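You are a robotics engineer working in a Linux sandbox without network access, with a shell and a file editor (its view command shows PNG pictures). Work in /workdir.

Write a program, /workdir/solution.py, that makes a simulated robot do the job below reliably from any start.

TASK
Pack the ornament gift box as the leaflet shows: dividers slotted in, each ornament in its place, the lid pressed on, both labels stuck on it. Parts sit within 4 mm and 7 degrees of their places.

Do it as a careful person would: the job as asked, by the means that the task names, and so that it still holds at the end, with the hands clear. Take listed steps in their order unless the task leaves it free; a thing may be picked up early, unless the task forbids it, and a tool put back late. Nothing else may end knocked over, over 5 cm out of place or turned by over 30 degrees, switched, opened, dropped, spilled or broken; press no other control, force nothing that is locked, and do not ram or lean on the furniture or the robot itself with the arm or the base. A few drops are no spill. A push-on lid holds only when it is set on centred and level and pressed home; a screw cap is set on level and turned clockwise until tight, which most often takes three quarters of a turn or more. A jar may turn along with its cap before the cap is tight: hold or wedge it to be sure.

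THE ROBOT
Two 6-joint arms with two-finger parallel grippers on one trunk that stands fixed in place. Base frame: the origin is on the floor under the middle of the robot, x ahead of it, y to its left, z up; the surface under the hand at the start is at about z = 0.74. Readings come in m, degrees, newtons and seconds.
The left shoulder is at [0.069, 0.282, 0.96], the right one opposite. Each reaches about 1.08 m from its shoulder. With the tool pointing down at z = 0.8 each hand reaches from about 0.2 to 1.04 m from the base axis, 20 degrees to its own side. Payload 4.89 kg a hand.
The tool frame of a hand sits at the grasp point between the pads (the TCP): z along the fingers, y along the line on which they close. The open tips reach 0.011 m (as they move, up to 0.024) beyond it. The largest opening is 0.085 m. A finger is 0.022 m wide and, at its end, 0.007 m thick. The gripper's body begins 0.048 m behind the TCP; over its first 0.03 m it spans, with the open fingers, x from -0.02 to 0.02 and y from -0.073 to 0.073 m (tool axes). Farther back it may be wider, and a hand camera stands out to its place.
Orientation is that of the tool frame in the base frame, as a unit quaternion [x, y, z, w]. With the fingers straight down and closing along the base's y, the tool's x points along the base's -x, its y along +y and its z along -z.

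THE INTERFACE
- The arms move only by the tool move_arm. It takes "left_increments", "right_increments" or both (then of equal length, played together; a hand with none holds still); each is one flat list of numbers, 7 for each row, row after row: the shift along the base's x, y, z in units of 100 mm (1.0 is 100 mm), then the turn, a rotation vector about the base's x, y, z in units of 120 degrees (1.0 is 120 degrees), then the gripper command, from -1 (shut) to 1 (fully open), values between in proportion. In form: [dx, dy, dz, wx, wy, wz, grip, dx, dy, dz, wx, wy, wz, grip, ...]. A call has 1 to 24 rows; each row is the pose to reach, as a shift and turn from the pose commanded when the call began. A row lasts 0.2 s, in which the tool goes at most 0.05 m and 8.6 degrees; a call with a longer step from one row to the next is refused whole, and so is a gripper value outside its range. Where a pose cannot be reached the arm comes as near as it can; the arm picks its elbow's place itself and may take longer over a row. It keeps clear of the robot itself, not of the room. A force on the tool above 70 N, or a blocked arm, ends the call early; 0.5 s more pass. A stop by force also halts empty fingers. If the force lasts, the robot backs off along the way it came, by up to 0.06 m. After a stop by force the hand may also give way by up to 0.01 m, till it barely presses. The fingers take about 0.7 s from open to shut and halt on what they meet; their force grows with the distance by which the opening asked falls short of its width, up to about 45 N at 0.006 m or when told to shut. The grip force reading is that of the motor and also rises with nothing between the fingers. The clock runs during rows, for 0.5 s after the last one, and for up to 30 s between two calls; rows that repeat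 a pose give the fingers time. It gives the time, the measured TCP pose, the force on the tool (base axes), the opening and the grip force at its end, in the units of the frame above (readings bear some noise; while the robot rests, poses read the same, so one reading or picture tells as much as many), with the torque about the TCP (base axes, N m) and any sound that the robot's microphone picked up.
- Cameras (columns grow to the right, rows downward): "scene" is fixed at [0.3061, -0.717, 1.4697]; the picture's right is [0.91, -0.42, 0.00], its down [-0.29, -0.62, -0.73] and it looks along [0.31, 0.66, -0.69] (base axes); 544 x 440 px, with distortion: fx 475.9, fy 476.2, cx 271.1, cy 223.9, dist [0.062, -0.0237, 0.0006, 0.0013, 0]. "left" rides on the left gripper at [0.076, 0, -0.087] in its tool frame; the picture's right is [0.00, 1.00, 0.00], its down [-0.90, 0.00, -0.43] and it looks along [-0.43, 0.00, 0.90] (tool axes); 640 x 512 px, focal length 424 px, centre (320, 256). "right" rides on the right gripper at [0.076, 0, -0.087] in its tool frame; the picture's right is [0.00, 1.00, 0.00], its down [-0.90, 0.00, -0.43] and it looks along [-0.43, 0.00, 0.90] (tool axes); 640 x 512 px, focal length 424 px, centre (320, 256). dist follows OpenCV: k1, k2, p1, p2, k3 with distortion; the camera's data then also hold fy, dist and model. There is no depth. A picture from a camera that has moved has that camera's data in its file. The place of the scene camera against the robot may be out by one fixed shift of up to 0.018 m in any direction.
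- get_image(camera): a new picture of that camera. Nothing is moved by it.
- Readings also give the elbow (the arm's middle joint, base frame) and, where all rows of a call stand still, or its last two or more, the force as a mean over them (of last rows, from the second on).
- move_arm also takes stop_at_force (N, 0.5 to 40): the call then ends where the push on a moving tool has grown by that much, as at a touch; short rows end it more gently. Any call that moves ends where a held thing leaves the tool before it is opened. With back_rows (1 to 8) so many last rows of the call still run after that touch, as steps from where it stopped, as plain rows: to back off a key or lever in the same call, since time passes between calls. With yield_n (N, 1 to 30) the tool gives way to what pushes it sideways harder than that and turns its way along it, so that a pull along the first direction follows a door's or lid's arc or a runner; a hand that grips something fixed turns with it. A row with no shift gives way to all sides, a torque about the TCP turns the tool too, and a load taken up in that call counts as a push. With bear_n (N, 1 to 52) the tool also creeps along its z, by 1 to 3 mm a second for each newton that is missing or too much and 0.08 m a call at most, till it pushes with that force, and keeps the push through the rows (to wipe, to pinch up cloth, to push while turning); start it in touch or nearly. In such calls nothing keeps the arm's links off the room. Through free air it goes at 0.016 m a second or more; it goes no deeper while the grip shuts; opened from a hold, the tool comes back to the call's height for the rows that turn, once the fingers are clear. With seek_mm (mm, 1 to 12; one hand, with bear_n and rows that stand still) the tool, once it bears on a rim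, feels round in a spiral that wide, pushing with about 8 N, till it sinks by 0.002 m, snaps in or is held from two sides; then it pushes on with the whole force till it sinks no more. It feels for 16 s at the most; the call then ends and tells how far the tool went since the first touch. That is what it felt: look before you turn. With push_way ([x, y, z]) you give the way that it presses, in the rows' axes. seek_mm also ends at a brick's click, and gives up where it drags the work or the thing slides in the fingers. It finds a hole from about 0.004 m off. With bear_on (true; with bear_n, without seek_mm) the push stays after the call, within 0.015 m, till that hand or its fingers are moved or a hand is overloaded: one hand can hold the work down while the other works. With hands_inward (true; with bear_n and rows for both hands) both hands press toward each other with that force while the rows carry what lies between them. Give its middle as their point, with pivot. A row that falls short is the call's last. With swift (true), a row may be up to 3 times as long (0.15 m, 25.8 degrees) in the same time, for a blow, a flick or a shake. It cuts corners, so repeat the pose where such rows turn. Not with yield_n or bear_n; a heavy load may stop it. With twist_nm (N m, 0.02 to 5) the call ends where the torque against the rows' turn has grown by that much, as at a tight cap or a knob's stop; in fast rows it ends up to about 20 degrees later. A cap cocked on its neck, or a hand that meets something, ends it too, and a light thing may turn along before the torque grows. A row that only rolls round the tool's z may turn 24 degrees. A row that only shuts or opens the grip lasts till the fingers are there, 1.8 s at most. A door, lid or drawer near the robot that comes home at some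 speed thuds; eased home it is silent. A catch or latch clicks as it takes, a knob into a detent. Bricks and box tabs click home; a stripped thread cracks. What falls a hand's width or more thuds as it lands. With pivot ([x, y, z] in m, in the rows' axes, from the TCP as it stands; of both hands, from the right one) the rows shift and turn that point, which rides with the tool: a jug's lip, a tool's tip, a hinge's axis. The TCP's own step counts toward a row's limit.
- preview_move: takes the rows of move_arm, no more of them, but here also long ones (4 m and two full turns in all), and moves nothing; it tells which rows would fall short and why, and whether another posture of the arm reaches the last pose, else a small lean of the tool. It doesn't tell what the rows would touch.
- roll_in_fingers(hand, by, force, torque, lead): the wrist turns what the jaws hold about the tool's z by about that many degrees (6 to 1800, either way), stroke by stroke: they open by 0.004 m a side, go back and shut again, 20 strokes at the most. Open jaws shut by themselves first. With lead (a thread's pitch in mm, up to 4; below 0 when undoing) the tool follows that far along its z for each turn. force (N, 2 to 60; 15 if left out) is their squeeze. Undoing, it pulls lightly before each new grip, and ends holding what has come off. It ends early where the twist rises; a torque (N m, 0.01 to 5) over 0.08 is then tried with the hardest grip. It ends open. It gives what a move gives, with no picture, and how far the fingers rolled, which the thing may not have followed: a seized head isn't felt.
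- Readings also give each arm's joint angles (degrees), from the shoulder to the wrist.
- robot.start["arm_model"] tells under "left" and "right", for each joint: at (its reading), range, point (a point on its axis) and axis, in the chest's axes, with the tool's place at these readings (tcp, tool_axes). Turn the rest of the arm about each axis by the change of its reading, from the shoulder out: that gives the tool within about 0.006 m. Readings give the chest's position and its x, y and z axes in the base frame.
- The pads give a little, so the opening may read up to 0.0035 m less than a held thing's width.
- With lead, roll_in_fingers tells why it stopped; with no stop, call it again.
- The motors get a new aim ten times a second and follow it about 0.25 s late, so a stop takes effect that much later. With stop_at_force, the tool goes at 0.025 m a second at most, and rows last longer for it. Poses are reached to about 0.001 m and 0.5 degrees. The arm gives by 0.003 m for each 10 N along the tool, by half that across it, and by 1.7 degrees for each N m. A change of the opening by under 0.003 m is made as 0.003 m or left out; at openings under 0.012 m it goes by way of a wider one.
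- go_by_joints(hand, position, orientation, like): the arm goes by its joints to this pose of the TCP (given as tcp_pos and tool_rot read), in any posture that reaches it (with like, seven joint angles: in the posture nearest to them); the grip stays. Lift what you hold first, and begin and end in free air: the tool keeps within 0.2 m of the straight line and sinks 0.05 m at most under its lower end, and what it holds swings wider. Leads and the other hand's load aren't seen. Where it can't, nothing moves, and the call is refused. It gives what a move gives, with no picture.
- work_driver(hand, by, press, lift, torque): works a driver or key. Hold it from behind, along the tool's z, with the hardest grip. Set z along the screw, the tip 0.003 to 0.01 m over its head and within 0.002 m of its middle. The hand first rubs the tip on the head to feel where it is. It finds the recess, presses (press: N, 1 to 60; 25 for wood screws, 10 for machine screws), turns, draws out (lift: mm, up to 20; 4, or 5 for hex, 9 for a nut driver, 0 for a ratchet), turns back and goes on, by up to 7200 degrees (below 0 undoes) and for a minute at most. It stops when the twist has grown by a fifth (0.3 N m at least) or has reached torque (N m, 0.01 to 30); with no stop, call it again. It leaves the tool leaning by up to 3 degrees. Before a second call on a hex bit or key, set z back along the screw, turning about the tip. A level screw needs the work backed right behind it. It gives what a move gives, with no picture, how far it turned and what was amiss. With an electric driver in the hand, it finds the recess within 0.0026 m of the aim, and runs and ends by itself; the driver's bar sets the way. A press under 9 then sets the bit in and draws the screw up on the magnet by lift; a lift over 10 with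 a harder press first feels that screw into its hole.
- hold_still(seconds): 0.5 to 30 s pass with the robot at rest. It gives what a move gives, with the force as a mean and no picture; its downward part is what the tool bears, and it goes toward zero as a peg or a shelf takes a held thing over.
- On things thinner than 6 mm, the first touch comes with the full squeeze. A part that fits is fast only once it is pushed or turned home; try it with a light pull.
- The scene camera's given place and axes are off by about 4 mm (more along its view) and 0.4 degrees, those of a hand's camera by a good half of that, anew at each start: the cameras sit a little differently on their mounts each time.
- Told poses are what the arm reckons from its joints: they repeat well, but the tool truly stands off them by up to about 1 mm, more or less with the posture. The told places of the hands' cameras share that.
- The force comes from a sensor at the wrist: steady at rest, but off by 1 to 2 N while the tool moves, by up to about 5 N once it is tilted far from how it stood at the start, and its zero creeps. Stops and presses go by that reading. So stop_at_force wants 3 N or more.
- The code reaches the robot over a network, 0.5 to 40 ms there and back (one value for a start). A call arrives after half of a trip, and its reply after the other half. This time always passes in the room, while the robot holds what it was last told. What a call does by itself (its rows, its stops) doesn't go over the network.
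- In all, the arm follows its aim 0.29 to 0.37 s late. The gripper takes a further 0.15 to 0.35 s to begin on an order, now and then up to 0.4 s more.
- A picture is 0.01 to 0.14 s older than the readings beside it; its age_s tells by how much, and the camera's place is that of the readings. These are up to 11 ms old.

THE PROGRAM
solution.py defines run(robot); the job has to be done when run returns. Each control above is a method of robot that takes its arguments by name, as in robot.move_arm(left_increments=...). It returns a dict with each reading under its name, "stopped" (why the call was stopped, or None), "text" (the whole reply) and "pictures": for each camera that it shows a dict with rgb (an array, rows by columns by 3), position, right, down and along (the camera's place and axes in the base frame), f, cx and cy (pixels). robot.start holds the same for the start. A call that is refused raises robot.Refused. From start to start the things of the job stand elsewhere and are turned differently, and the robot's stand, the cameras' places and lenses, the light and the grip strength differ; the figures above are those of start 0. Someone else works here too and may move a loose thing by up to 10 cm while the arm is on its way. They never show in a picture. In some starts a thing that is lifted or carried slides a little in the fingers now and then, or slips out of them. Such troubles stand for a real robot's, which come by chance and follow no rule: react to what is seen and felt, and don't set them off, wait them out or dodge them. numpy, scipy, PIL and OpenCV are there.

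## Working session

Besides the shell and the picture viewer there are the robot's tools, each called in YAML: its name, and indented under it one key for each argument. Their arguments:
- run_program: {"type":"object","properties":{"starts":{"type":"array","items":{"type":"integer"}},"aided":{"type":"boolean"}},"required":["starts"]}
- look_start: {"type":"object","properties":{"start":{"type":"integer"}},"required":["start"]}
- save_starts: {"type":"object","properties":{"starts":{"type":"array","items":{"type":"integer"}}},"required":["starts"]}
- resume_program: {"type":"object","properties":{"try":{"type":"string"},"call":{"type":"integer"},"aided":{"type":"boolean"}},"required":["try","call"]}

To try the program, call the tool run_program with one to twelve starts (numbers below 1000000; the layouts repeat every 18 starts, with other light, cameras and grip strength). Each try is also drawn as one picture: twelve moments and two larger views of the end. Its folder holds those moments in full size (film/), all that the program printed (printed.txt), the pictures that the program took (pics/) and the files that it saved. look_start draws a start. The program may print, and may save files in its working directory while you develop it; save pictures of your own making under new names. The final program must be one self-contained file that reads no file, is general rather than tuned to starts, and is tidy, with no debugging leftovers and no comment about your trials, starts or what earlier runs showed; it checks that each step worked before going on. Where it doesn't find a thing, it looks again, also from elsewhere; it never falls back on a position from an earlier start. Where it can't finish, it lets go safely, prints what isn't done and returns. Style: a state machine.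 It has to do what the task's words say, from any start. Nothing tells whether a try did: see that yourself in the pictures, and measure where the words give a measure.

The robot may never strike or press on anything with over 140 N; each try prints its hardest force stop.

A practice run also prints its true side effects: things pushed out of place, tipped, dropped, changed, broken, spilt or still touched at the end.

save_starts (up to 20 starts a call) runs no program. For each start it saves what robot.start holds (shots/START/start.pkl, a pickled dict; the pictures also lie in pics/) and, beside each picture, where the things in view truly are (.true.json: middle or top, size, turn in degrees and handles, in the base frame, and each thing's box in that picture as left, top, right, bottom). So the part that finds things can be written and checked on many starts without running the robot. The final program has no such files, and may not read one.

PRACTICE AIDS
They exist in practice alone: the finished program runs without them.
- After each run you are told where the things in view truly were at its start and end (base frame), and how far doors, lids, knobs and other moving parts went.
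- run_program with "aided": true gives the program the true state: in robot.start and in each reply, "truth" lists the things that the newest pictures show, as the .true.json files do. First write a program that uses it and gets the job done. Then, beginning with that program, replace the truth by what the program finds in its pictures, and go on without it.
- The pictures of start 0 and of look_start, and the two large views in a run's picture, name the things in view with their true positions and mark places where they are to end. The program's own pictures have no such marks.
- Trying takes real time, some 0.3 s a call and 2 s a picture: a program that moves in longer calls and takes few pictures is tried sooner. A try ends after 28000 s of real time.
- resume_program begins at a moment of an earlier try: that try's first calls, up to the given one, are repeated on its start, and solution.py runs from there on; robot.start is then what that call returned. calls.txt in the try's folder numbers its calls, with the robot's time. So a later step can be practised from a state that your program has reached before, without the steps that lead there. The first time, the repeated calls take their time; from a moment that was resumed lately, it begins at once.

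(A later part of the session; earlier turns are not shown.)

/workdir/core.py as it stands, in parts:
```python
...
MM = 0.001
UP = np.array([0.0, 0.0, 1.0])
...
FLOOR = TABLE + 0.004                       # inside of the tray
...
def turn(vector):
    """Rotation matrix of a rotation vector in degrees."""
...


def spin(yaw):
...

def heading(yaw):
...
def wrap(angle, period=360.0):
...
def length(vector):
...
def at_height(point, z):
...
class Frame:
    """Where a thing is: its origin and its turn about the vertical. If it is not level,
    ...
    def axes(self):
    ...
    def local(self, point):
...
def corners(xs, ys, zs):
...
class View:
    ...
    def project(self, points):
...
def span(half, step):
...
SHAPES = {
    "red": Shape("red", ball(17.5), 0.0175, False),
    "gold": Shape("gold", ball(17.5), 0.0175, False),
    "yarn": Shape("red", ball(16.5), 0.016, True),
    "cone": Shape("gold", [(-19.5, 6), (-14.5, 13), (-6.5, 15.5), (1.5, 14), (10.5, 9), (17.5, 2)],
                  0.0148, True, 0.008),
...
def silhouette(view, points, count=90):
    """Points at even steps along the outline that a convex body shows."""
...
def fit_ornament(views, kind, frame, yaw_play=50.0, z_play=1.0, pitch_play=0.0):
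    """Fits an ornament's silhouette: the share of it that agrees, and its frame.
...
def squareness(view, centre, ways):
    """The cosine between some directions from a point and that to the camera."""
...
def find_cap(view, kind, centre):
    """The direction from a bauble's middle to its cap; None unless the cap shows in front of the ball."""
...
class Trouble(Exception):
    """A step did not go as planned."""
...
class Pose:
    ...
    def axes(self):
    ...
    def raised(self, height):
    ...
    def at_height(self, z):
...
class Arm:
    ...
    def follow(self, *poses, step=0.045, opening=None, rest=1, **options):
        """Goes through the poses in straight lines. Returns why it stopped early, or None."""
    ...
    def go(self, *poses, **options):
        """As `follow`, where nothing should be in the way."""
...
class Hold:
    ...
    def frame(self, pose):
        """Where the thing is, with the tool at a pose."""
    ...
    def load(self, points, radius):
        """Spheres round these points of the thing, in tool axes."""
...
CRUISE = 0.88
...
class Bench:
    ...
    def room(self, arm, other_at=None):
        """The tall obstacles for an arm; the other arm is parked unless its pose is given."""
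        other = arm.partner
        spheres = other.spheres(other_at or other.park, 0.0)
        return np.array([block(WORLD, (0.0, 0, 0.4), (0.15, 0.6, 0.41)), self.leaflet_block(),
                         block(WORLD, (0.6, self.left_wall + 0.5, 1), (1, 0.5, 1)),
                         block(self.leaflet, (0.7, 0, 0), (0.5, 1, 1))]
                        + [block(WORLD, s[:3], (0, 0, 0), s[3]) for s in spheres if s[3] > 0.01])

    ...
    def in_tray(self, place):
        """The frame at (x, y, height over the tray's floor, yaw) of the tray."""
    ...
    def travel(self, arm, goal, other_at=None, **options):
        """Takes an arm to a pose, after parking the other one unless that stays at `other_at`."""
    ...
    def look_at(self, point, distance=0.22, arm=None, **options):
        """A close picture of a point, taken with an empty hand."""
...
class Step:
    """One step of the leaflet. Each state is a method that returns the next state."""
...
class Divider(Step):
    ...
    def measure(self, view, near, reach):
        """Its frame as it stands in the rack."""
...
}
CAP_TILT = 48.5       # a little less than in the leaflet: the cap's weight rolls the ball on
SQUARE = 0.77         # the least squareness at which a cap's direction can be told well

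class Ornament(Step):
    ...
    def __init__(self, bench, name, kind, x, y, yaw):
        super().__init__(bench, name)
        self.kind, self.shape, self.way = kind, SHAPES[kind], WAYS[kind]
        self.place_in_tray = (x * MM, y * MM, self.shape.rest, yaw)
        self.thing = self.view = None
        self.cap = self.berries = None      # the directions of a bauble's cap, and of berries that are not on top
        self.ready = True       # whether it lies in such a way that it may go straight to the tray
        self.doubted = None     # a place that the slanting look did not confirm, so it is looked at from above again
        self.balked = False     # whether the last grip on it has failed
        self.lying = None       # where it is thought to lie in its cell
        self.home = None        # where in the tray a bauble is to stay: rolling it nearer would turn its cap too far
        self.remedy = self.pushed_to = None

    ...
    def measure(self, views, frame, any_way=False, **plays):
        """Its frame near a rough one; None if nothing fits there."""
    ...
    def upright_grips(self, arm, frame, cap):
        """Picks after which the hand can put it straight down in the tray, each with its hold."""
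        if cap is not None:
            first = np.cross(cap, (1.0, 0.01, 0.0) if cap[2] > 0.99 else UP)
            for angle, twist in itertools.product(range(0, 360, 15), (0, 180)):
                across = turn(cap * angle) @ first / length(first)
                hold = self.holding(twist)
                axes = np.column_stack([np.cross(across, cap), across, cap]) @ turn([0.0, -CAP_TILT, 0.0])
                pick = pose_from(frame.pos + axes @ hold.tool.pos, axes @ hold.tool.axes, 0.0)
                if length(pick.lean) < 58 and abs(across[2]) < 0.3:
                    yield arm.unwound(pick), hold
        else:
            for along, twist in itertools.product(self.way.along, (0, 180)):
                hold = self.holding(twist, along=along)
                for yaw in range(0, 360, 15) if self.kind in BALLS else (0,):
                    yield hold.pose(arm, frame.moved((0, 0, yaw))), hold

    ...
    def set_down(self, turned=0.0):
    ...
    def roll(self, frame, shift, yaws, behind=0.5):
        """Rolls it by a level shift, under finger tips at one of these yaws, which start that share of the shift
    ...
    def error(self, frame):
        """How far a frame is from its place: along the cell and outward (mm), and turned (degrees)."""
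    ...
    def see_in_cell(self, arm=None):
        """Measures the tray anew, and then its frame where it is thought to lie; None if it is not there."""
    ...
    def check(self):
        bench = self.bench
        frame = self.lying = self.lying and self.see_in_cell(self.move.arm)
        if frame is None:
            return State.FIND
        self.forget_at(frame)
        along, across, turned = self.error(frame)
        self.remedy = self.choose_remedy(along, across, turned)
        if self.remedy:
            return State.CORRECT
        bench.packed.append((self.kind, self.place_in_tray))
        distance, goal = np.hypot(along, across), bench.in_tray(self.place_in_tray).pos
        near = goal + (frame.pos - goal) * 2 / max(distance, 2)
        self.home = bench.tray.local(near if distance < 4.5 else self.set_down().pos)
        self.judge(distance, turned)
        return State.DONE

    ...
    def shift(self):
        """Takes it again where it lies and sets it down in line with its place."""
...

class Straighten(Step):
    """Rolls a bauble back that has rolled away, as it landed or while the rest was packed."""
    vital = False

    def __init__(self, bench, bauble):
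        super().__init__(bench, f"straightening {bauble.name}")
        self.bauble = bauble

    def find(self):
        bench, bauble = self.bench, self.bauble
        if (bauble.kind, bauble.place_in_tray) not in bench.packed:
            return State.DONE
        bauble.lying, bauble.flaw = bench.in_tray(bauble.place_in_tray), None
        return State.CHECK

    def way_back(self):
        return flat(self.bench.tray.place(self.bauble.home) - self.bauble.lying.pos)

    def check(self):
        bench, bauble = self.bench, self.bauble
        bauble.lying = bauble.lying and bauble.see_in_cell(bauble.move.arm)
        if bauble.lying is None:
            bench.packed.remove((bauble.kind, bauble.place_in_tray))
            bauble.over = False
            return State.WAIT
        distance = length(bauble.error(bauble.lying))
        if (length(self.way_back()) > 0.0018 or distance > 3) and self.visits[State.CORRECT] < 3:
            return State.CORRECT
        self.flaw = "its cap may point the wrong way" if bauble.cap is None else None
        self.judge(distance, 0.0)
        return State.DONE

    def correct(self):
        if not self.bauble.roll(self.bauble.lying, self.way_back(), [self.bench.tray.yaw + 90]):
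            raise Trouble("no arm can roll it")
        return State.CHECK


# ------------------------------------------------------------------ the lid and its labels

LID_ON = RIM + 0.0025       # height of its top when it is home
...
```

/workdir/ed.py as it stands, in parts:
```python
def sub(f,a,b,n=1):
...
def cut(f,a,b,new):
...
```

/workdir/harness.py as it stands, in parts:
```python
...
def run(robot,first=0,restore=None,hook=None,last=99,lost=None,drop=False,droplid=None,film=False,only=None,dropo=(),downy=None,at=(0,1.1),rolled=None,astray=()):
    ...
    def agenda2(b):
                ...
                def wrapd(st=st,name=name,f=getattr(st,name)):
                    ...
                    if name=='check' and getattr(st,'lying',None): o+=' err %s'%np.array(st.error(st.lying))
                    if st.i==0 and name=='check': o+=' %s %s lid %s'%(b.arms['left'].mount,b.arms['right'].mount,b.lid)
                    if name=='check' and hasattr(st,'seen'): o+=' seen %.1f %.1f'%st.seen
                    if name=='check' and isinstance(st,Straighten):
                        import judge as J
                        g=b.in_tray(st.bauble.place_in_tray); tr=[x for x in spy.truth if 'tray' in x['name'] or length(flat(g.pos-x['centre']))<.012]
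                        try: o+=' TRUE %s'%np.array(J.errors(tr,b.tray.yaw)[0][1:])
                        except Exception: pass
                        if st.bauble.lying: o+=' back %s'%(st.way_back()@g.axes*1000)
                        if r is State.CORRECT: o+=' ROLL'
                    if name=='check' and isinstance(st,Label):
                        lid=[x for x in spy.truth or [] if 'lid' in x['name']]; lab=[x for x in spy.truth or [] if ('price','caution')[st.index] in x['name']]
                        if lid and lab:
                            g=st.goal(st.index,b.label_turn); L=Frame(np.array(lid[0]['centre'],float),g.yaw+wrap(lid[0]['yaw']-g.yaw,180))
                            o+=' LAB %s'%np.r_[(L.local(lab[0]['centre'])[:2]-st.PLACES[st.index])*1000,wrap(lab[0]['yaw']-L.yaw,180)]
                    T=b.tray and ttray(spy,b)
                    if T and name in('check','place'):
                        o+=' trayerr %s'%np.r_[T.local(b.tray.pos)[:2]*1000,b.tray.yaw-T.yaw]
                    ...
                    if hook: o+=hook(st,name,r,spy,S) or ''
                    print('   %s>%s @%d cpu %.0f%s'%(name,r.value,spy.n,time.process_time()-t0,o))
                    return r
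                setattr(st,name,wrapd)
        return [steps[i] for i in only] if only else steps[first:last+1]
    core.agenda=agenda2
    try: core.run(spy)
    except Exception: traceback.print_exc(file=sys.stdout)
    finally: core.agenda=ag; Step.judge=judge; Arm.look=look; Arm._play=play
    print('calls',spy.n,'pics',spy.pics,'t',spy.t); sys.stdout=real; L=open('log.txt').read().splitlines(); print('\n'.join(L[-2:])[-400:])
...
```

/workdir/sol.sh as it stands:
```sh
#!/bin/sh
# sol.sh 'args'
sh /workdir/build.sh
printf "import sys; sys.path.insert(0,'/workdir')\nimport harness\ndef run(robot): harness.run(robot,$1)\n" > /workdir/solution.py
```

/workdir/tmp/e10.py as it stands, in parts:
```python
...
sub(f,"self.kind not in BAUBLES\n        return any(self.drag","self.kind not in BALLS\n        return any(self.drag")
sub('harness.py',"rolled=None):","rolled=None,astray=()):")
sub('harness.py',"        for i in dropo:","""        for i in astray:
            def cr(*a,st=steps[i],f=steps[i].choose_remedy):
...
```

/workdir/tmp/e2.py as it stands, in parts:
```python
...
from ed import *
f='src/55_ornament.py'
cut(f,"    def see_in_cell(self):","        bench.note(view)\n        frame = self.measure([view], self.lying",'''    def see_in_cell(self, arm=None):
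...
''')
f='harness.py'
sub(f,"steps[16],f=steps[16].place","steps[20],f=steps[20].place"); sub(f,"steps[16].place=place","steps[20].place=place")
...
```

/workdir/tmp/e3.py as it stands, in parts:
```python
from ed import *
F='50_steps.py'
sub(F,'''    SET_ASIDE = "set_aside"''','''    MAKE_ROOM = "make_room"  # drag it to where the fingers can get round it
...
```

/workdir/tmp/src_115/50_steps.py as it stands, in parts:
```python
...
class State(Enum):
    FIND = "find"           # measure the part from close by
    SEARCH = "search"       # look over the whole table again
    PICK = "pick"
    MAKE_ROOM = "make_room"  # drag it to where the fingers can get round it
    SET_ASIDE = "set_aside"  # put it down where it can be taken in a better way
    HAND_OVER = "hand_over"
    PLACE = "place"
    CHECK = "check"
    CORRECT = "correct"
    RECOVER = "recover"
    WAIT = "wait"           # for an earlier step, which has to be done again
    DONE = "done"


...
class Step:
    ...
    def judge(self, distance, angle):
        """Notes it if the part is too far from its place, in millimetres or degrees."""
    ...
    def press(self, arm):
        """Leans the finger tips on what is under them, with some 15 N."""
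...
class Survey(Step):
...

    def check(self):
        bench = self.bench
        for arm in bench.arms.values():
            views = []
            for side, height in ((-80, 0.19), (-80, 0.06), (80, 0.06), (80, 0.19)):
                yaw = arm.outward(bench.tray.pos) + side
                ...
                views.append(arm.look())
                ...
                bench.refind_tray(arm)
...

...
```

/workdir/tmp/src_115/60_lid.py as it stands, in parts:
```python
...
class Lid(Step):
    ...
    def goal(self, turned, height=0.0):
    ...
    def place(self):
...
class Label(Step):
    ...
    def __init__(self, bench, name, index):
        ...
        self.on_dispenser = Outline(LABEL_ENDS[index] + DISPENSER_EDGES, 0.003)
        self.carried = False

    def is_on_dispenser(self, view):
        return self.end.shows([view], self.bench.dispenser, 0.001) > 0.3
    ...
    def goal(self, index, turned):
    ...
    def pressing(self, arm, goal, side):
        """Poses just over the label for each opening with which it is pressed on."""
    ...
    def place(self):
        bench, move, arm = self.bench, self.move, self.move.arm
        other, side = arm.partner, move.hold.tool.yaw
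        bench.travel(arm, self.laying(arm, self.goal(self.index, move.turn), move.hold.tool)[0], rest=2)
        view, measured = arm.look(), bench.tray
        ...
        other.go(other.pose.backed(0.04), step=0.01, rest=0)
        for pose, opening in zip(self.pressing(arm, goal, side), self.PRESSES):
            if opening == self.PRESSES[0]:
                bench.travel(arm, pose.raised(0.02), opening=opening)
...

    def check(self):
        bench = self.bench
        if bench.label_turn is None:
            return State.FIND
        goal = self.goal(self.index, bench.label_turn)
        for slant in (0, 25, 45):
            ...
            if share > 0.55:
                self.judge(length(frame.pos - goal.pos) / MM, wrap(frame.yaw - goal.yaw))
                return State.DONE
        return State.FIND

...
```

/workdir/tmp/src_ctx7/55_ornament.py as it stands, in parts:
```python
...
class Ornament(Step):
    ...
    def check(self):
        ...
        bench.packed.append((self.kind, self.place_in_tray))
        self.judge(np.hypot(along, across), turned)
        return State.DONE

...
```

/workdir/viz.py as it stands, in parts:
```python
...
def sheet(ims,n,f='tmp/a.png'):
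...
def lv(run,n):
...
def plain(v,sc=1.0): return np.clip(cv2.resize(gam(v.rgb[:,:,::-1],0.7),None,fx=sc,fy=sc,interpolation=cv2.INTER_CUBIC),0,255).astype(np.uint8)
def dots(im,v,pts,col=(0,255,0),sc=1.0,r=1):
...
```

```bash
cd /workdir && awk '$1>=503 && $1<=515' runs/115_start154/moves.txt | cut -c1-130
```

```text
503 r t1013 [616.6 -47.8 816.7] F [-0.1  1.2  0.7] T [-190.  -40.   40.] w 0.5 rows 17 stop None 
504 l t1017 [571.3  14.7 849.5] F [-2.9 -1.4  0. ] T [ 190. -320.  310.] w 0.0 rows 13 stop None 
505 l t1019 [586.4  -6.6 819.1] F [-2.8 -1.4  0.1] T [ 180. -310.  300.] w 0.0 rows 9 stop None 
506 l t1022 [586.4  -6.2 806.7] F [-2.  -1.9  2. ] T [ 210. -230.  240.] w 0.0 rows 11 stop 8 stopped in row 11 (left hand): the f
507 l t1024 [586.2  -6.4 805.9] F [-3.5 -1.3 13.8] T [ 110. -300.  290.] w 0.0 rows 9 stop None 
508 r t1026 [616.4 -47.8 817.2] F [-0.3  1.4  0.6] T [-190.  -40.   40.] w 14.0 rows 2 stop None 
509 r t1029 [624.8 -59.7 843.7] F [-0.5  1.7  0.2] T [-210.  -20.   30.] w 14.0 rows 12 stop None 
510 l t1031 [586.1  -6.4 818.3] F [-2.3 -2.   0. ] T [ 250. -290.  290.] w 0.0 rows 7 stop None 
511 l t1033 [571.3  14.5 848.4] F [-2.9 -1.4 -0.2] T [ 160. -360.  300.] w 0.0 rows 5 stop None 
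512 l t1036 [ 399.3  349.9 1079.6] F [-0.5  0.2 -0.3] T [-50. -80. -20.] w 0.0 rows 13 stop None 
513 r t1040 [624.9 -59.7 872.5] F [-0.2  1.4  0.2] T [-180.   20.   20.] w 14.0 rows 7 stop None 
514 r t1043 [554.3 -37.4 927.1] F [-0.8 -0.6 -1.1] T [160. -90. -40.] w 84.9 rows 11 stop None 
```

```bash
cd /workdir && cat > e1.py <<'E'
from ed import *
sub('50_steps.py','''    CHECK = "check"
''','''    PRESS_ON = "press_on"
    CHECK = "check"
''')
sub('60_lid.py','''        self.carried = False

    def is_on''','''        self.carried = self.pressed = False

    def is_on''')
sub('60_lid.py','''        other, side = arm.partner, move.hold.tool.yaw
''','''        other = arm.partner
''')
cut('60_lid.py','''        for pose, opening in zip(self.pressing(arm, goal, side), self.PRESSES):
            if opening''','''    def check(self):
        bench = self.bench
        if bench.label_turn is None''','''        return State.PRESS_ON

    def press_on(self):
        move, arm = self.move, self.move.arm
        poses = self.pressing(arm, self.goal(self.index, move.turn), move.hold.tool.yaw)
        self.bench.travel(arm, poses[0].raised(0.02), opening=self.PRESSES[0])
        for pose, opening in zip(poses, self.PRESSES):
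            arm.go(pose, opening=opening, rest=4)
            self.press(arm)
            arm.follow(pose, step=0.003, rest=0)
        self.pressed = True
        arm.go(arm.pose.at_height(CRUISE))
        return State.CHECK

''')
sub('60_lid.py','''        if bench.label_turn is None:
            return State.FIND
        goal''','''        if bench.label_turn is None or self.move is None:
            return State.FIND
        goal''')
sub('60_lid.py','''                self.judge(length(frame.pos - goal.pos) / MM, wrap(frame.yaw - goal.yaw))
                return State.DONE''','''                self.judge(length(frame.pos - goal.pos) / MM, wrap(frame.yaw - goal.yaw))
                return State.DONE if self.pressed else State.PRESS_ON''')
E
python3 e1.py; sh build.sh; cat judge.py | head -40; cat > t_cap2.py <<'E'
from viz import *
import harness,re
R=[]
for f in sorted(glob.glob('runs/105_*/v*.pkl')+glob.glob('runs/115_*/v*.pkl')):
    d=pickle.load(open(f,'rb'))
    if not d['tag'] or not d['tag'][0].startswith('straight') or d['tag'][1]!='check': continue
    v=lv(f[:-10],int(f[-8:-4])); k='gold' if 'gold' in d['tag'][0] else 'red'; sg=1 if 'first' in d['tag'][0] else -1
    g=at_height(v.tray.place((sg*.0843,sg*(.0613 if k=='red' else -.0613),0)),FLOOR+.0175)
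    xs=[x for x in v.truth if x['name']==k+' bauble' and length(g-x['centre'])<.015]
    if not xs: continue
    s,fr=fit_ornament([v],k,Frame(g,0),z_play=.01); c=find_cap(v,k,fr.pos)
    want=spin(v.tray.yaw)@np.array([sg*np.sin(np.radians(50)),0,np.cos(np.radians(50))])
    sq=squareness(v,fr.pos,want)
    R.append((sq,xs[0]['tilt'],*( (np.nan,np.nan) if c is None else (np.degrees(np.arccos(c[2])),np.degrees(np.arcsin((c@spin(v.tray.yaw))[1]*np.sign(v.tray.local(g)[1])))))))
R=np.array(R)
for lo,hi in((0,.4),(.4,.5),(.5,.6),(.6,.7),(.7,1)):
    A=R[(R[:,0]>lo)&(R[:,0]<=hi)]
    if len(A): print(lo,len(A),'none',np.isnan(A[:,2]).sum(),'err',np.nanmean(A[:,2]-A[:,1]).round(1),np.nanstd(A[:,2]-A[:,1]).round(1),'side',np.nanmean(A[:,3]).round(1),np.nanstd(A[:,3]).round(1))
print(np.sort(R[:,1]).astype(int))
E
python3 t_cap2.py 2>&1 | grep -v Warn
```

```text
import sys,glob,pickle
from core import *
np.set_printoptions(precision=1,suppress=True,linewidth=200)
KIND={'red bauble':'red','gold bauble':'gold','red yarn ball':'yarn','gilded pine cone':'cone','berry sprig':'sprig','cinnamon bundle':'cinnamon'}
GOAL={'red':(84+1.9,61.3),'gold':(84+1.9,-61.3),'yarn':(84,-24.8),'cone':(83.7,24.8),'cinnamon':(0,60.4),'sprig':(0,21.7)}
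def errors(truth,yaw=None):
    t=[x for x in truth if 'kraft tray' in x['name']][0]
    T=Frame(np.array(t['centre'],float),t['yaw'] if yaw is None else t['yaw']+wrap(yaw-t['yaw'],180)); out=[]
    for x in truth:
        k=KIND.get(x['name'])
        if not k: continue
        p=T.local(x['centre'])[:2]*1000; g=np.array(GOAL[k]); s=1 if p@g>0 else -1; e=(s*p-g)*[1,np.sign(g[1])]
        a=0 if k in BALLS else wrap(x['yaw']-(90 if k!='cinnamon' else 0)-T.yaw-(0 if s>0 else 180),180 if k=='cinnamon' else 360)
        out.append((k,*e,a,x.get('tilt')))
    return out
if __name__=='__main__':
    A={}
    for r in sys.argv[1:]:
        for d in sorted(glob.glob('runs/%03d_*'%int(r)),key=lambda d:int(d.split('start')[1])):
            vs=[pickle.load(open(f,'rb')) for f in sorted(glob.glob(d+'/v*.pkl'))[-3:]]
            if 'label' not in vs[-1]['tag'][0]: print(d,'unfinished'); continue
            E=errors(vs[-1]['truth'],vs[-1]['tray'][1]); bad=[]
            for k,x,y,a,t in E:
                A.setdefault(k,[]).append((x,y,a,t))
                if np.hypot(x,y)>3.2 or abs(a)>5 or abs(t-{'red':50,'gold':50,'cone':90,'yarn':t}.get(k,0))>5: bad.append('%s(%.1f,%.1f a%.0f t%d)'%(k,x,y,a,t))
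            print(d[5:],len(E),*bad)
    for k,v in A.items():
        v=np.array(v); print(k,len(v),'mean',v.mean(0),'sd',v.std(0),'max',np.hypot(v[:,0],v[:,1]).max().round(1))
  if len(A): print(lo,len(A),'none',np.isnan(A[:,2]).sum(),'err',np.nanmean(A[:,2]-A[:,1]).round(1),np.nanstd(A[:,2]-A[:,1]).round(1),'side',np.nanmean(A[:,3]).round(1),np.nanstd(A[:,3]).round(1))
  var = nanvar(a, axis=axis, dtype=dtype, out=out, ddof=ddof,
0.4 2 none 2 err nan nan side nan nan
0.5 58 none 57 err 2.6 0.0 side -8.1 0.0
0.6 38 none 38 err nan nan side nan nan
[43 47 47 47 47 47 47 47 48 48 48 48 48 48 48 48 48 49 49 49 49 49 49 49 49 49 49 49 49 49 49 49 49 49 49 49 49 49 49 49 49 49 49 49 49 49 49 49 49 49 50 50 50 50 50 50 50 50 50 50 50 50 50 50 50 50
 50 50 50 50 50 50 50 50 50 50 50 50 50 50 50 50 50 50 50 50 51 51 51 51 51 51 51 51 52 53 61 63]
```

```bash
cd /workdir && cat > e1.py <<'E'
from ed import *
sub('55_ornament.py','''        self.home = None        # where in the tray a bauble is to stay: rolling it nearer would turn its cap too far
''','')
sub('55_ornament.py','''        distance, goal = np.hypot(along, across), bench.in_tray(self.place_in_tray).pos
        near = goal + (frame.pos - goal) * 2 / max(distance, 2)
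        self.home = bench.tray.local(near if distance < 4.5 else self.set_down().pos)
        self.judge(distance, turned)
''','''        self.judge(np.hypot(along, across), turned)
''')
sub('55_ornament.py','''CAP_TILT = 48.5       # a little less than in the leaflet: the cap's weight rolls the ball on
''','''CAP_TILT = 50.0       # toward the nearer end of the tray
CAP_SAG = 1.5         # by how many degrees the cap's weight rolls the ball on as it lands
''')
sub('55_ornament.py','turn([0.0, -CAP_TILT, 0.0])','turn([0.0, CAP_SAG - CAP_TILT, 0.0])')
cut('55_ornament.py','class Straighten(Step):',None,'''class Straighten(Step):
    """Rolls a bauble back that has rolled away, as it landed or while the rest was packed."""
    vital = False

    def __init__(self, bench, bauble):
        super().__init__(bench, f"straightening {bauble.name}")
        self.bauble = bauble
        self.shift = None

    def goal(self):
        return self.bench.in_tray(self.bauble.place_in_tray)

    def find(self):
        bauble = self.bauble
        if (bauble.kind, bauble.place_in_tray) not in self.bench.packed:
            return State.DONE
        bauble.lying, bauble.flaw = self.goal(), None
        return State.CHECK

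    def see_cap(self):
        """The direction of its cap; None unless that shows from the side to which it should point."""
        bauble, yaw = self.bauble, self.goal().yaw
        with suppress(Trouble):
            view = self.bench.look_at(bauble.lying.pos + 0.05 * heading(yaw), 0.18, yaws=yaw + 180 + span(75, 15))
            frame = bauble.measure([view], bauble.lying, z_play=0.01)
            return frame and find_cap(view, bauble.kind, frame.pos)
        return None

    def errors_after(self, shifts, cap):
        """How far it would be from its place (mm), and its cap from its direction, after each of these rolls."""
        distances = np.linalg.norm(self.bauble.lying.pos + shifts - self.goal().pos, axis=1) / MM
        if cap is None:
            return distances, np.zeros(len(shifts))
        caps = Rotation.from_rotvec(np.cross(UP, shifts) / self.bauble.shape.rest).apply(cap)
        wanted = replace(self.goal(), pitch=CAP_TILT).axes[:, 2]
        return distances, np.degrees(np.arccos(np.minimum(caps @ wanted, 1.0)))

    def check(self):
        bench, bauble = self.bench, self.bauble
        bauble.lying = bauble.lying and bauble.see_in_cell(bauble.move.arm)
        if bauble.lying is None:
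            bench.packed.remove((bauble.kind, bauble.place_in_tray))
            bauble.over = False
            return State.WAIT
        cap, to_wall = self.see_cap(), max(-bauble.error(bauble.lying)[1], 0.0)
        sideways = np.sign(bauble.place_in_tray[1]) * np.linspace(min(to_wall - 2.5, 0.0), to_wall, 20) * MM
        shifts = np.vstack([np.zeros(3), corners(span(0.012, 0.0003), sideways, (0.0,)) @ bench.tray.axes.T])
        distances, angles = self.errors_after(shifts, cap)
        badness = ((distances / 4) ** 4 + (angles / 7) ** 4) ** 0.25
        if badness[0] > max(0.65, badness.min() + 0.15) and self.visits[State.CORRECT] < 4:
            self.shift = shifts[badness.argmin()]
            return State.CORRECT
        self.flaw = "its cap may point the wrong way" if cap is None else None
        self.judge(distances[0], angles[0])
        return State.DONE

    def correct(self):
        if not self.bauble.roll(self.bauble.lying, self.shift, [self.bench.tray.yaw + 90]):
            raise Trouble("no arm can roll it")
        return State.CHECK
''')
sub('harness.py','''                        if st.bauble.lying: o+=' back %s'%(st.way_back()@g.axes*1000)
                        if r is State.CORRECT: o+=' ROLL\'''','''                        c=S.pop('cap',None); o+=' cap %s'%(None if c is None else np.degrees([np.arccos(c[2]),np.arcsin((c@g.axes)[1])]))
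                        if r is State.CORRECT: o+=' ROLL %s'%(st.shift@g.axes*1000)''')
sub('harness.py','''    judge=Step.judge
''','''    sc=Straighten.see_cap
    def sc2(st): S['cap']=sc(st); return S['cap']
    Straighten.see_cap=sc2
    judge=Step.judge
''')
sub('harness.py','finally: core.agenda=ag;','finally: Straighten.see_cap=sc; core.agenda=ag;')
E
python3 e1.py; sh sol.sh "rolled={8:(3.5,0),11:(-3,0)},only=(0,1,2,3,4,5,6,7,8,9,10,11,16,17,18,19,20,21,22)"; awk 'length>120' core.py; python3 -c "import harness"
```

```text
(no output)
```

run_program:
  starts: [165,166,167,168]
  aided: true

```text
start 165: the program ran to its end; ended at 1045 s after 512 calls; force stops 0; side effects: none; picture: runs/117_start165/film.png
truly, at the start (base frame, m): large kraft tray middle [0.437, -0.062, 0.762], turned 95.0 degrees; long divider middle [0.659, -0.07, 0.764], turned -90.0 degrees; short divider middle [0.693, -0.07, 0.764], turned -90.0 degrees; short divider middle [0.727, -0.07, 0.764], turned -90.0 degrees; red bauble middle [0.377, 0.151, 0.76], turned 170.0 degrees; red bauble middle [0.598, 0.032, 0.76], turned -106.0 degrees; gold bauble middle [0.73, 0.046, 0.76], turned -179.0 degrees; gold bauble middle [0.74, 0.16, 0.764], turned 3.0 degrees; red yarn ball middle [0.427, 0.336, 0.756], turned -38.0 degrees; red yarn ball middle [0.718, 0.253, 0.76], turned -147.0 degrees; gilded pine cone middle [0.623, 0.32, 0.759], turned 180.0 degrees; gilded pine cone middle [0.623, 0.2, 0.759], turned 0.0 degrees; berry sprig middle [0.654, 0.407, 0.757], turned -150.0 degrees; cinnamon bundle middle [0.79, 0.402, 0.754], turned 58.0 degrees; berry sprig middle [0.524, 0.389, 0.758], turned -22.0 degrees; cinnamon bundle middle [0.876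, 0.25, 0.752], turned -34.0 degrees
truly, at the end (base frame, m): large kraft tray middle [0.439, -0.065, 0.762], turned 95.0 degrees; long divider middle [0.439, -0.064, 0.762], turned -85.0 degrees; short divider middle [0.434, -0.007, 0.762], turned -175.0 degrees; short divider middle [0.444, -0.121, 0.762], turned -175.0 degrees; red bauble middle [0.506, -0.145, 0.763], turned 80.0 degrees; red bauble middle [0.373, 0.016, 0.763], turned -143.0 degrees; gold bauble middle [0.386, -0.156, 0.763], turned -123.0 degrees; red yarn ball middle [0.422, -0.15, 0.76], turned -107.0 degrees; gilded pine cone middle [0.47, -0.145, 0.76], turned 3.0 degrees; striped price label middle [0.383, -0.001, 0.786], turned -85.0 degrees; plain caution label middle [0.394, -0.136, 0.786], turned -85.0 degrees; clear rosette lid middle [0.439, -0.065, 0.781], turned -85.0 degrees; label dispenser middle [0.515, -0.273, 0.76], turned -64.0 degrees
Not done: straightening the first gold bauble (its cap may point the wrong way); straightening the second gold bauble (its cap may point the wrong way); straightening the first red bauble (its cap may point the wrong way); straightening the second red bauble (its cap may point the wrong way)
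calls 512 pics 100 t 1044.8

start 166: the program ran to its end; ended at 1026 s after 491 calls; force stops 0; side effects: none; picture: runs/117_start166/film.png
truly, at the start (base frame, m): large kraft tray middle [0.58, -0.016, 0.762], turned -130.0 degrees; long divider middle [0.894, -0.064, 0.764], turned -90.0 degrees; short divider middle [0.928, -0.064, 0.764], turned -90.0 degrees; short divider middle [0.962, -0.064, 0.764], turned -90.0 degrees; red bauble middle [0.552, 0.286, 0.76], turned 63.0 degrees; red bauble middle [0.726, 0.196, 0.764], turned 8.0 degrees; gold bauble middle [0.784, 0.003, 0.76], turned 159.0 degrees; gold bauble middle [0.81, 0.098, 0.76], turned -7.0 degrees; red yarn ball middle [0.557, 0.189, 0.756], turned -68.0 degrees; red yarn ball middle [0.729, 0.39, 0.76], turned 122.0 degrees; gilded pine cone middle [0.815, 0.37, 0.759], turned 178.0 degrees; gilded pine cone middle [0.811, 0.25, 0.759], turned -2.0 degrees; berry sprig middle [0.638, 0.401, 0.757], turned 46.0 degrees; cinnamon bundle middle [1.117, 0.328, 0.752], turned -97.0 degrees; berry sprig middle [1.03, 0.25, 0.754], turned 27.0 degrees; cinnamon bundle middle [0.913, 0.184, 0.756], turned -153.0 degrees
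truly, at the end (base frame, m): large kraft tray middle [0.581, -0.015, 0.762], turned -130.0 degrees; long divider middle [0.581, -0.015, 0.762], turned -130.0 degrees; short divider middle [0.618, 0.029, 0.762], turned 140.0 degrees; short divider middle [0.543, -0.059, 0.762], turned 140.0 degrees; red bauble middle [0.571, -0.119, 0.763], turned -49.0 degrees; red bauble middle [0.589, 0.089, 0.763], turned -55.0 degrees; gold bauble middle [0.683, 0.011, 0.763], turned 14.0 degrees; gold bauble middle [0.478, -0.043, 0.763], turned -82.0 degrees; red yarn ball middle [0.653, 0.032, 0.76], turned 19.0 degrees; red yarn ball middle [0.507, -0.063, 0.76], turned -6.0 degrees; gilded pine cone middle [0.546, -0.094, 0.76], turned -42.0 degrees; gilded pine cone middle [0.616, 0.065, 0.76], turned 138.0 degrees; cinnamon bundle middle [1.117, 0.328, 0.752], turned -97.0 degrees; berry sprig middle [1.03, 0.25, 0.754], turned 27.0 degrees; cinnamon bundle middle [0.913, 0.184, 0.756], turned -153.0 degrees; plain caution label middle [0.663, 0.003, 0.786], turned 50.0 degrees
Not done: straightening the first gold bauble (its cap may point the wrong way); straightening the second gold bauble (its cap may point the wrong way); straightening the first red bauble (its cap may point the wrong way); straightening the second red bauble (its cap may point the wrong way)
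calls 491 pics 100 t 1025.7

start 167: the program ran to its end; ended at 951 s after 460 calls; force stops 0; side effects: none; picture: runs/117_start167/film.png
truly, at the start (base frame, m): large kraft tray middle [0.637, -0.036, 0.762], turned 127.0 degrees; long divider middle [0.893, -0.009, 0.764], turned -87.0 degrees; short divider middle [0.927, -0.008, 0.764], turned -87.0 degrees; short divider middle [0.961, -0.006, 0.764], turned -87.0 degrees; red bauble middle [0.562, 0.324, 0.76], turned 161.0 degrees; red bauble middle [0.641, 0.254, 0.76], turned -29.0 degrees; gold bauble middle [0.687, 0.143, 0.764], turned 26.0 degrees; gold bauble middle [0.807, 0.116, 0.76], turned 96.0 degrees; red yarn ball middle [0.701, 0.41, 0.756], turned -96.0 degrees; red yarn ball middle [0.803, 0.25, 0.76], turned -25.0 degrees; gilded pine cone middle [0.824, 0.315, 0.759], turned 179.0 degrees; gilded pine cone middle [0.822, 0.195, 0.759], turned -1.0 degrees; berry sprig middle [1.027, 0.331, 0.754], turned -158.0 degrees; cinnamon bundle middle [0.794, 0.458, 0.752], turned -140.0 degrees; berry sprig middle [0.823, -0.094, 0.754], turned 157.0 degrees; cinnamon bundle middle [0.919, 0.284, 0.756], turned -152.0 degrees
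truly, at the end (base frame, m): large kraft tray middle [0.64, -0.033, 0.762], turned 127.0 degrees; long divider middle [0.64, -0.033, 0.762], turned 127.0 degrees; short divider middle [0.606, 0.012, 0.762], turned 37.0 degrees; short divider middle [0.675, -0.079, 0.762], turned 37.0 degrees; red bauble middle [0.739, -0.064, 0.763], turned 123.0 degrees; red bauble middle [0.54, -0.001, 0.763], turned -74.0 degrees; gold bauble middle [0.636, 0.073, 0.763], turned -54.0 degrees; gold bauble middle [0.644, -0.137, 0.763], turned 62.0 degrees; red yarn ball middle [0.671, -0.115, 0.76], turned -144.0 degrees; red yarn ball middle [0.608, 0.049, 0.76], turned -71.0 degrees; gilded pine cone middle [0.71, -0.085, 0.76], turned 36.0 degrees; gilded pine cone middle [0.57, 0.018, 0.76], turned -142.0 degrees; berry sprig middle [1.027, 0.331, 0.754], turned -158.0 degrees; berry sprig middle [0.823, -0.094, 0.754], turned 157.0 degrees; cinnamon bundle middle [0.919, 0.284, 0.756], turned -152.0 degrees; striped price label middle [0.725, -0.057, 0.786], turned 127.0 degrees
Not done: straightening the first gold bauble (its cap may point the wrong way); straightening the second gold bauble (its cap may point the wrong way); straightening the first red bauble (its cap may point the wrong way); straightening the second red bauble (its cap may point the wrong way)
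calls 460 pics 93 t 950.6

start 168: the program ran to its end; ended at 966 s after 471 calls; force stops 0; side effects: none; picture: runs/117_start168/film.png
truly, at the start (base frame, m): large kraft tray middle [0.63, -0.041, 0.762], turned -10.0 degrees; long divider middle [0.838, -0.016, 0.764], turned -90.0 degrees; short divider middle [0.872, -0.016, 0.764], turned -90.0 degrees; short divider middle [0.906, -0.016, 0.764], turned -90.0 degrees; red bauble middle [0.571, 0.378, 0.76], turned 68.0 degrees; red bauble middle [0.657, 0.098, 0.76], turned 83.0 degrees; gold bauble middle [0.706, 0.23, 0.764], turned -105.0 degrees; gold bauble middle [0.502, 0.184, 0.76], turned -94.0 degrees; red yarn ball middle [0.761, 0.09, 0.756], turned -51.0 degrees; red yarn ball middle [0.559, 0.272, 0.756], turned -1.0 degrees; gilded pine cone middle [0.773, 0.32, 0.759], turned 180.0 degrees; gilded pine cone middle [0.773, 0.2, 0.759], turned 0.0 degrees; berry sprig middle [0.858, 0.456, 0.754], turned -62.0 degrees; cinnamon bundle middle [0.842, 0.33, 0.756], turned -92.0 degrees; berry sprig middle [0.828, 0.198, 0.758], turned 0.0 degrees; cinnamon bundle middle [0.993, 0.295, 0.752], turned 132.0 degrees
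truly, at the end (base frame, m): large kraft tray middle [0.629, -0.041, 0.762], turned -10.0 degrees; long divider middle [0.628, -0.04, 0.762], turned 170.0 degrees; short divider middle [0.572, -0.031, 0.762], turned -100.0 degrees; short divider middle [0.685, -0.051, 0.762], turned -100.0 degrees; red bauble middle [0.724, 0.004, 0.763], turned 64.0 degrees; red bauble middle [0.536, -0.086, 0.763], turned 64.0 degrees; gold bauble middle [0.704, -0.116, 0.763], turned -65.0 degrees; gold bauble middle [0.554, 0.034, 0.763], turned -104.0 degrees; red yarn ball middle [0.548, -0.002, 0.76], turned -38.0 degrees; red yarn ball middle [0.706, -0.079, 0.76], turned 5.0 degrees; gilded pine cone middle [0.717, -0.031, 0.76], turned 78.0 degrees; gilded pine cone middle [0.541, -0.051, 0.76], turned -99.0 degrees; berry sprig middle [0.858, 0.456, 0.754], turned -62.0 degrees; cinnamon bundle middle [0.842, 0.33, 0.756], turned -92.0 degrees; berry sprig middle [0.828, 0.198, 0.758], turned 0.0 degrees; cinnamon bundle middle [0.993, 0.295, 0.752], turned 132.0 degrees
Not done: straightening the first gold bauble (its cap may point the wrong way); straightening the second red bauble (its cap may point the wrong way)
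calls 471 pics 95 t 965.7
```

```bash
cd /workdir && for f in runs/117_*/log.txt; do awk '/^#16 /,0' $f | grep -v "find>\|pick>\|place>\|correct>\|^#" | sed -E 's/ cpu [0-9]+//; s/trayerr \[[^]]*\]//' | cut -c1-130; done
```

```text
   check>correct @352 TRUE [ 2.9 -0.6  0.  61. ] cap None ROLL [-2.7 -0.4  0. ] 
   check>done @360 seen 0.2 0.0 TRUE [-0.2  0.2  0.  53. ] cap None 
   check>done @366 seen 1.5 0.0 TRUE [-0.1 -1.8  0.  50. ] cap None 
   check>done @372 seen 2.2 0.0 TRUE [-0.2 -1.5  0.  48. ] cap None 
   check>correct @378 TRUE [-4.2 -0.2  0.  39. ] cap [43.6  0.6] ROLL [ 2.7 -0.3  0. ] 
   check>done @390 seen 1.3 0.0 TRUE [-1.2 -0.4  0.  48. ] cap None 
      heard 411 snap
   check>done @416 
   press_on>check @462
   check>done @464 seen 1.7 0.0 
   press_on>check @507
   check>done @511 seen 1.9 0.0 
Not done: straightening the first gold bauble (its cap may point the wrong way); straightening the second gold bauble (its cap may
calls 512 pics 100 t 1044.8
   check>correct @332 TRUE [ 4.3 -0.3  0.  60. ] cap None ROLL [-3.6 -0.4  0. ] 
   check>done @340 seen 0.3 0.0 TRUE [ 0.  -0.5  0.  48. ] cap None 
   check>done @345 seen 1.3 0.0 TRUE [ 0.8 -1.2  0.  50. ] cap None 
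   check>done @351 seen 1.8 0.0 TRUE [-0.3  0.2  0.  50. ] cap None 
   check>correct @357 TRUE [-4.  -1.6  0.  39. ] cap [45.   1.3] ROLL [2.1 0.2 0. ] 
   check>done @368 seen 1.4 0.0 TRUE [-1.9 -1.   0.  46. ] cap None 
      heard 396 snap
   check>done @401 
   press_on>check @445
   check>done @447 seen 2.3 0.5 
   press_on>check @488
   check>done @490 seen 1.7 0.0 
Not done: straightening the first gold bauble (its cap may point the wrong way); straightening the second gold bauble (its cap may
calls 491 pics 100 t 1025.7
   check>correct @302 TRUE [ 3.3 -1.8  0.  59. ] cap None ROLL [-2.7 -1.3  0. ] 
   check>done @310 seen 0.1 0.0 TRUE [-0.1 -0.7  0.  50. ] cap None 
   check>done @315 seen 0.9 0.0 TRUE [-0.1 -0.7  0.  50. ] cap None 
   check>done @320 seen 1.5 0.0 TRUE [-1.1  0.1  0.  49. ] cap None 
   check>correct @325 TRUE [-3.7 -1.7  0.  40. ] cap [44.7  2.2] ROLL [ 2.4 -0.3  0. ] 
   check>done @337 seen 1.8 0.0 TRUE [-0.8 -1.4  0.  48. ] cap None 
      heard 359 snap
   check>done @364 
   press_on>check @411
   check>done @413 seen 2.9 -1.2 
   press_on>check @457
   check>done @459 seen 1.7 0.0 
Not done: straightening the first gold bauble (its cap may point the wrong way); straightening the second gold bauble (its cap may
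calls 460 pics 93 t 950.6
   check>done @315 seen 1.3 0.0 TRUE [ 1.3 -2.1  0.  62. ] cap None 
   check>done @320 seen 0.8 3.0 TRUE [ 1.4 -1.   0.  49. ] cap [52.4  2. ] 
   check>correct @326 TRUE [-0.4 -0.9  0.  50. ] cap [60.2  1.8] ROLL [-1.8 -0.1  0. ] 
   check>done @336 seen 2.6 3.7 TRUE [-2.5 -0.3  0.  45. ] cap [52.6  2.6] 
   check>correct @341 TRUE [-3.4 -1.4  0.  40. ] cap [42.3  1.3] ROLL [2.4 0.4 0. ] 
   check>done @351 seen 0.7 0.0 TRUE [-0.5 -0.8  0.  48. ] cap None 
      heard 373 snap
   check>done @378 
      preview 385 left hand would fall short: row 4, 5 (row 4: the arm would meet the other arm; short by 0.031 m and 5.0 degrees;
   press_on>check @424
   check>done @426 seen 1.2 0.0 
   press_on>check @468
   check>done @470 seen 2.3 0.0 
Not done: straightening the first gold bauble (its cap may point the wrong way); straightening the second red bauble (its cap may 
calls 471 pics 95 t 965.7
```

```bash
cd /workdir && cat > t_cap3.py <<'E'
from viz import *
import harness,re,sys
def cases(pat):
  for f in sorted(glob.glob(f'runs/{pat}/v*.pkl')):
    d=pickle.load(open(f,'rb'))
    if not d['tag'] or not d['tag'][0].startswith('straight') or d['tag'][1]!='check': continue
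    v=lv(f[:-10],int(f[-8:-4])); k='gold' if 'gold' in d['tag'][0] else 'red'; sg=1 if 'first' in d['tag'][0] else -1
    g=at_height(v.tray.place((sg*.0843,sg*(.0613 if k=='red' else -.0613),0)),FLOOR+.0175)
    xs=[x for x in v.truth if x['name']==k+' bauble' and length(g-x['centre'])<.015]
    G=Frame(g,v.tray.yaw+90-90*sg)
    if not xs or G.local(v.pos)[0]<.02: continue
    yield f,v,k,G,xs[0]
if __name__=='__main__':
  ims=[]
  for f,v,k,G,x in cases(sys.argv[1]):
    s,fr=fit_ornament([v],k,G,z_play=.01); c=find_cap(v,k,fr.pos)
    im=plain(v,2); dots(im,v,silhouette(v,fr.place(SHAPES[k].points),30),sc=2)
    if c is not None: dots(im,v,fr.pos+.019*c,(0,0,255),2,2)
    t=np.radians(x['tilt']); dots(im,v,fr.pos+.019*G.axes@[np.sin(t),0,np.cos(t)],(255,0,0),2,1)
    p=(v.project(fr.pos)*2).astype(int); im=im[p[1]-110:p[1]+110,p[0]-110:p[0]+110].copy(); cv2.putText(im,'%d %.2f'%(x['tilt'],s),(3,14),0,.45,(0,255,255),1); ims.append(im)
  sheet(ims[:24],6)
E
python3 t_cap3.py '117_*'
```

```text
(no output)
```

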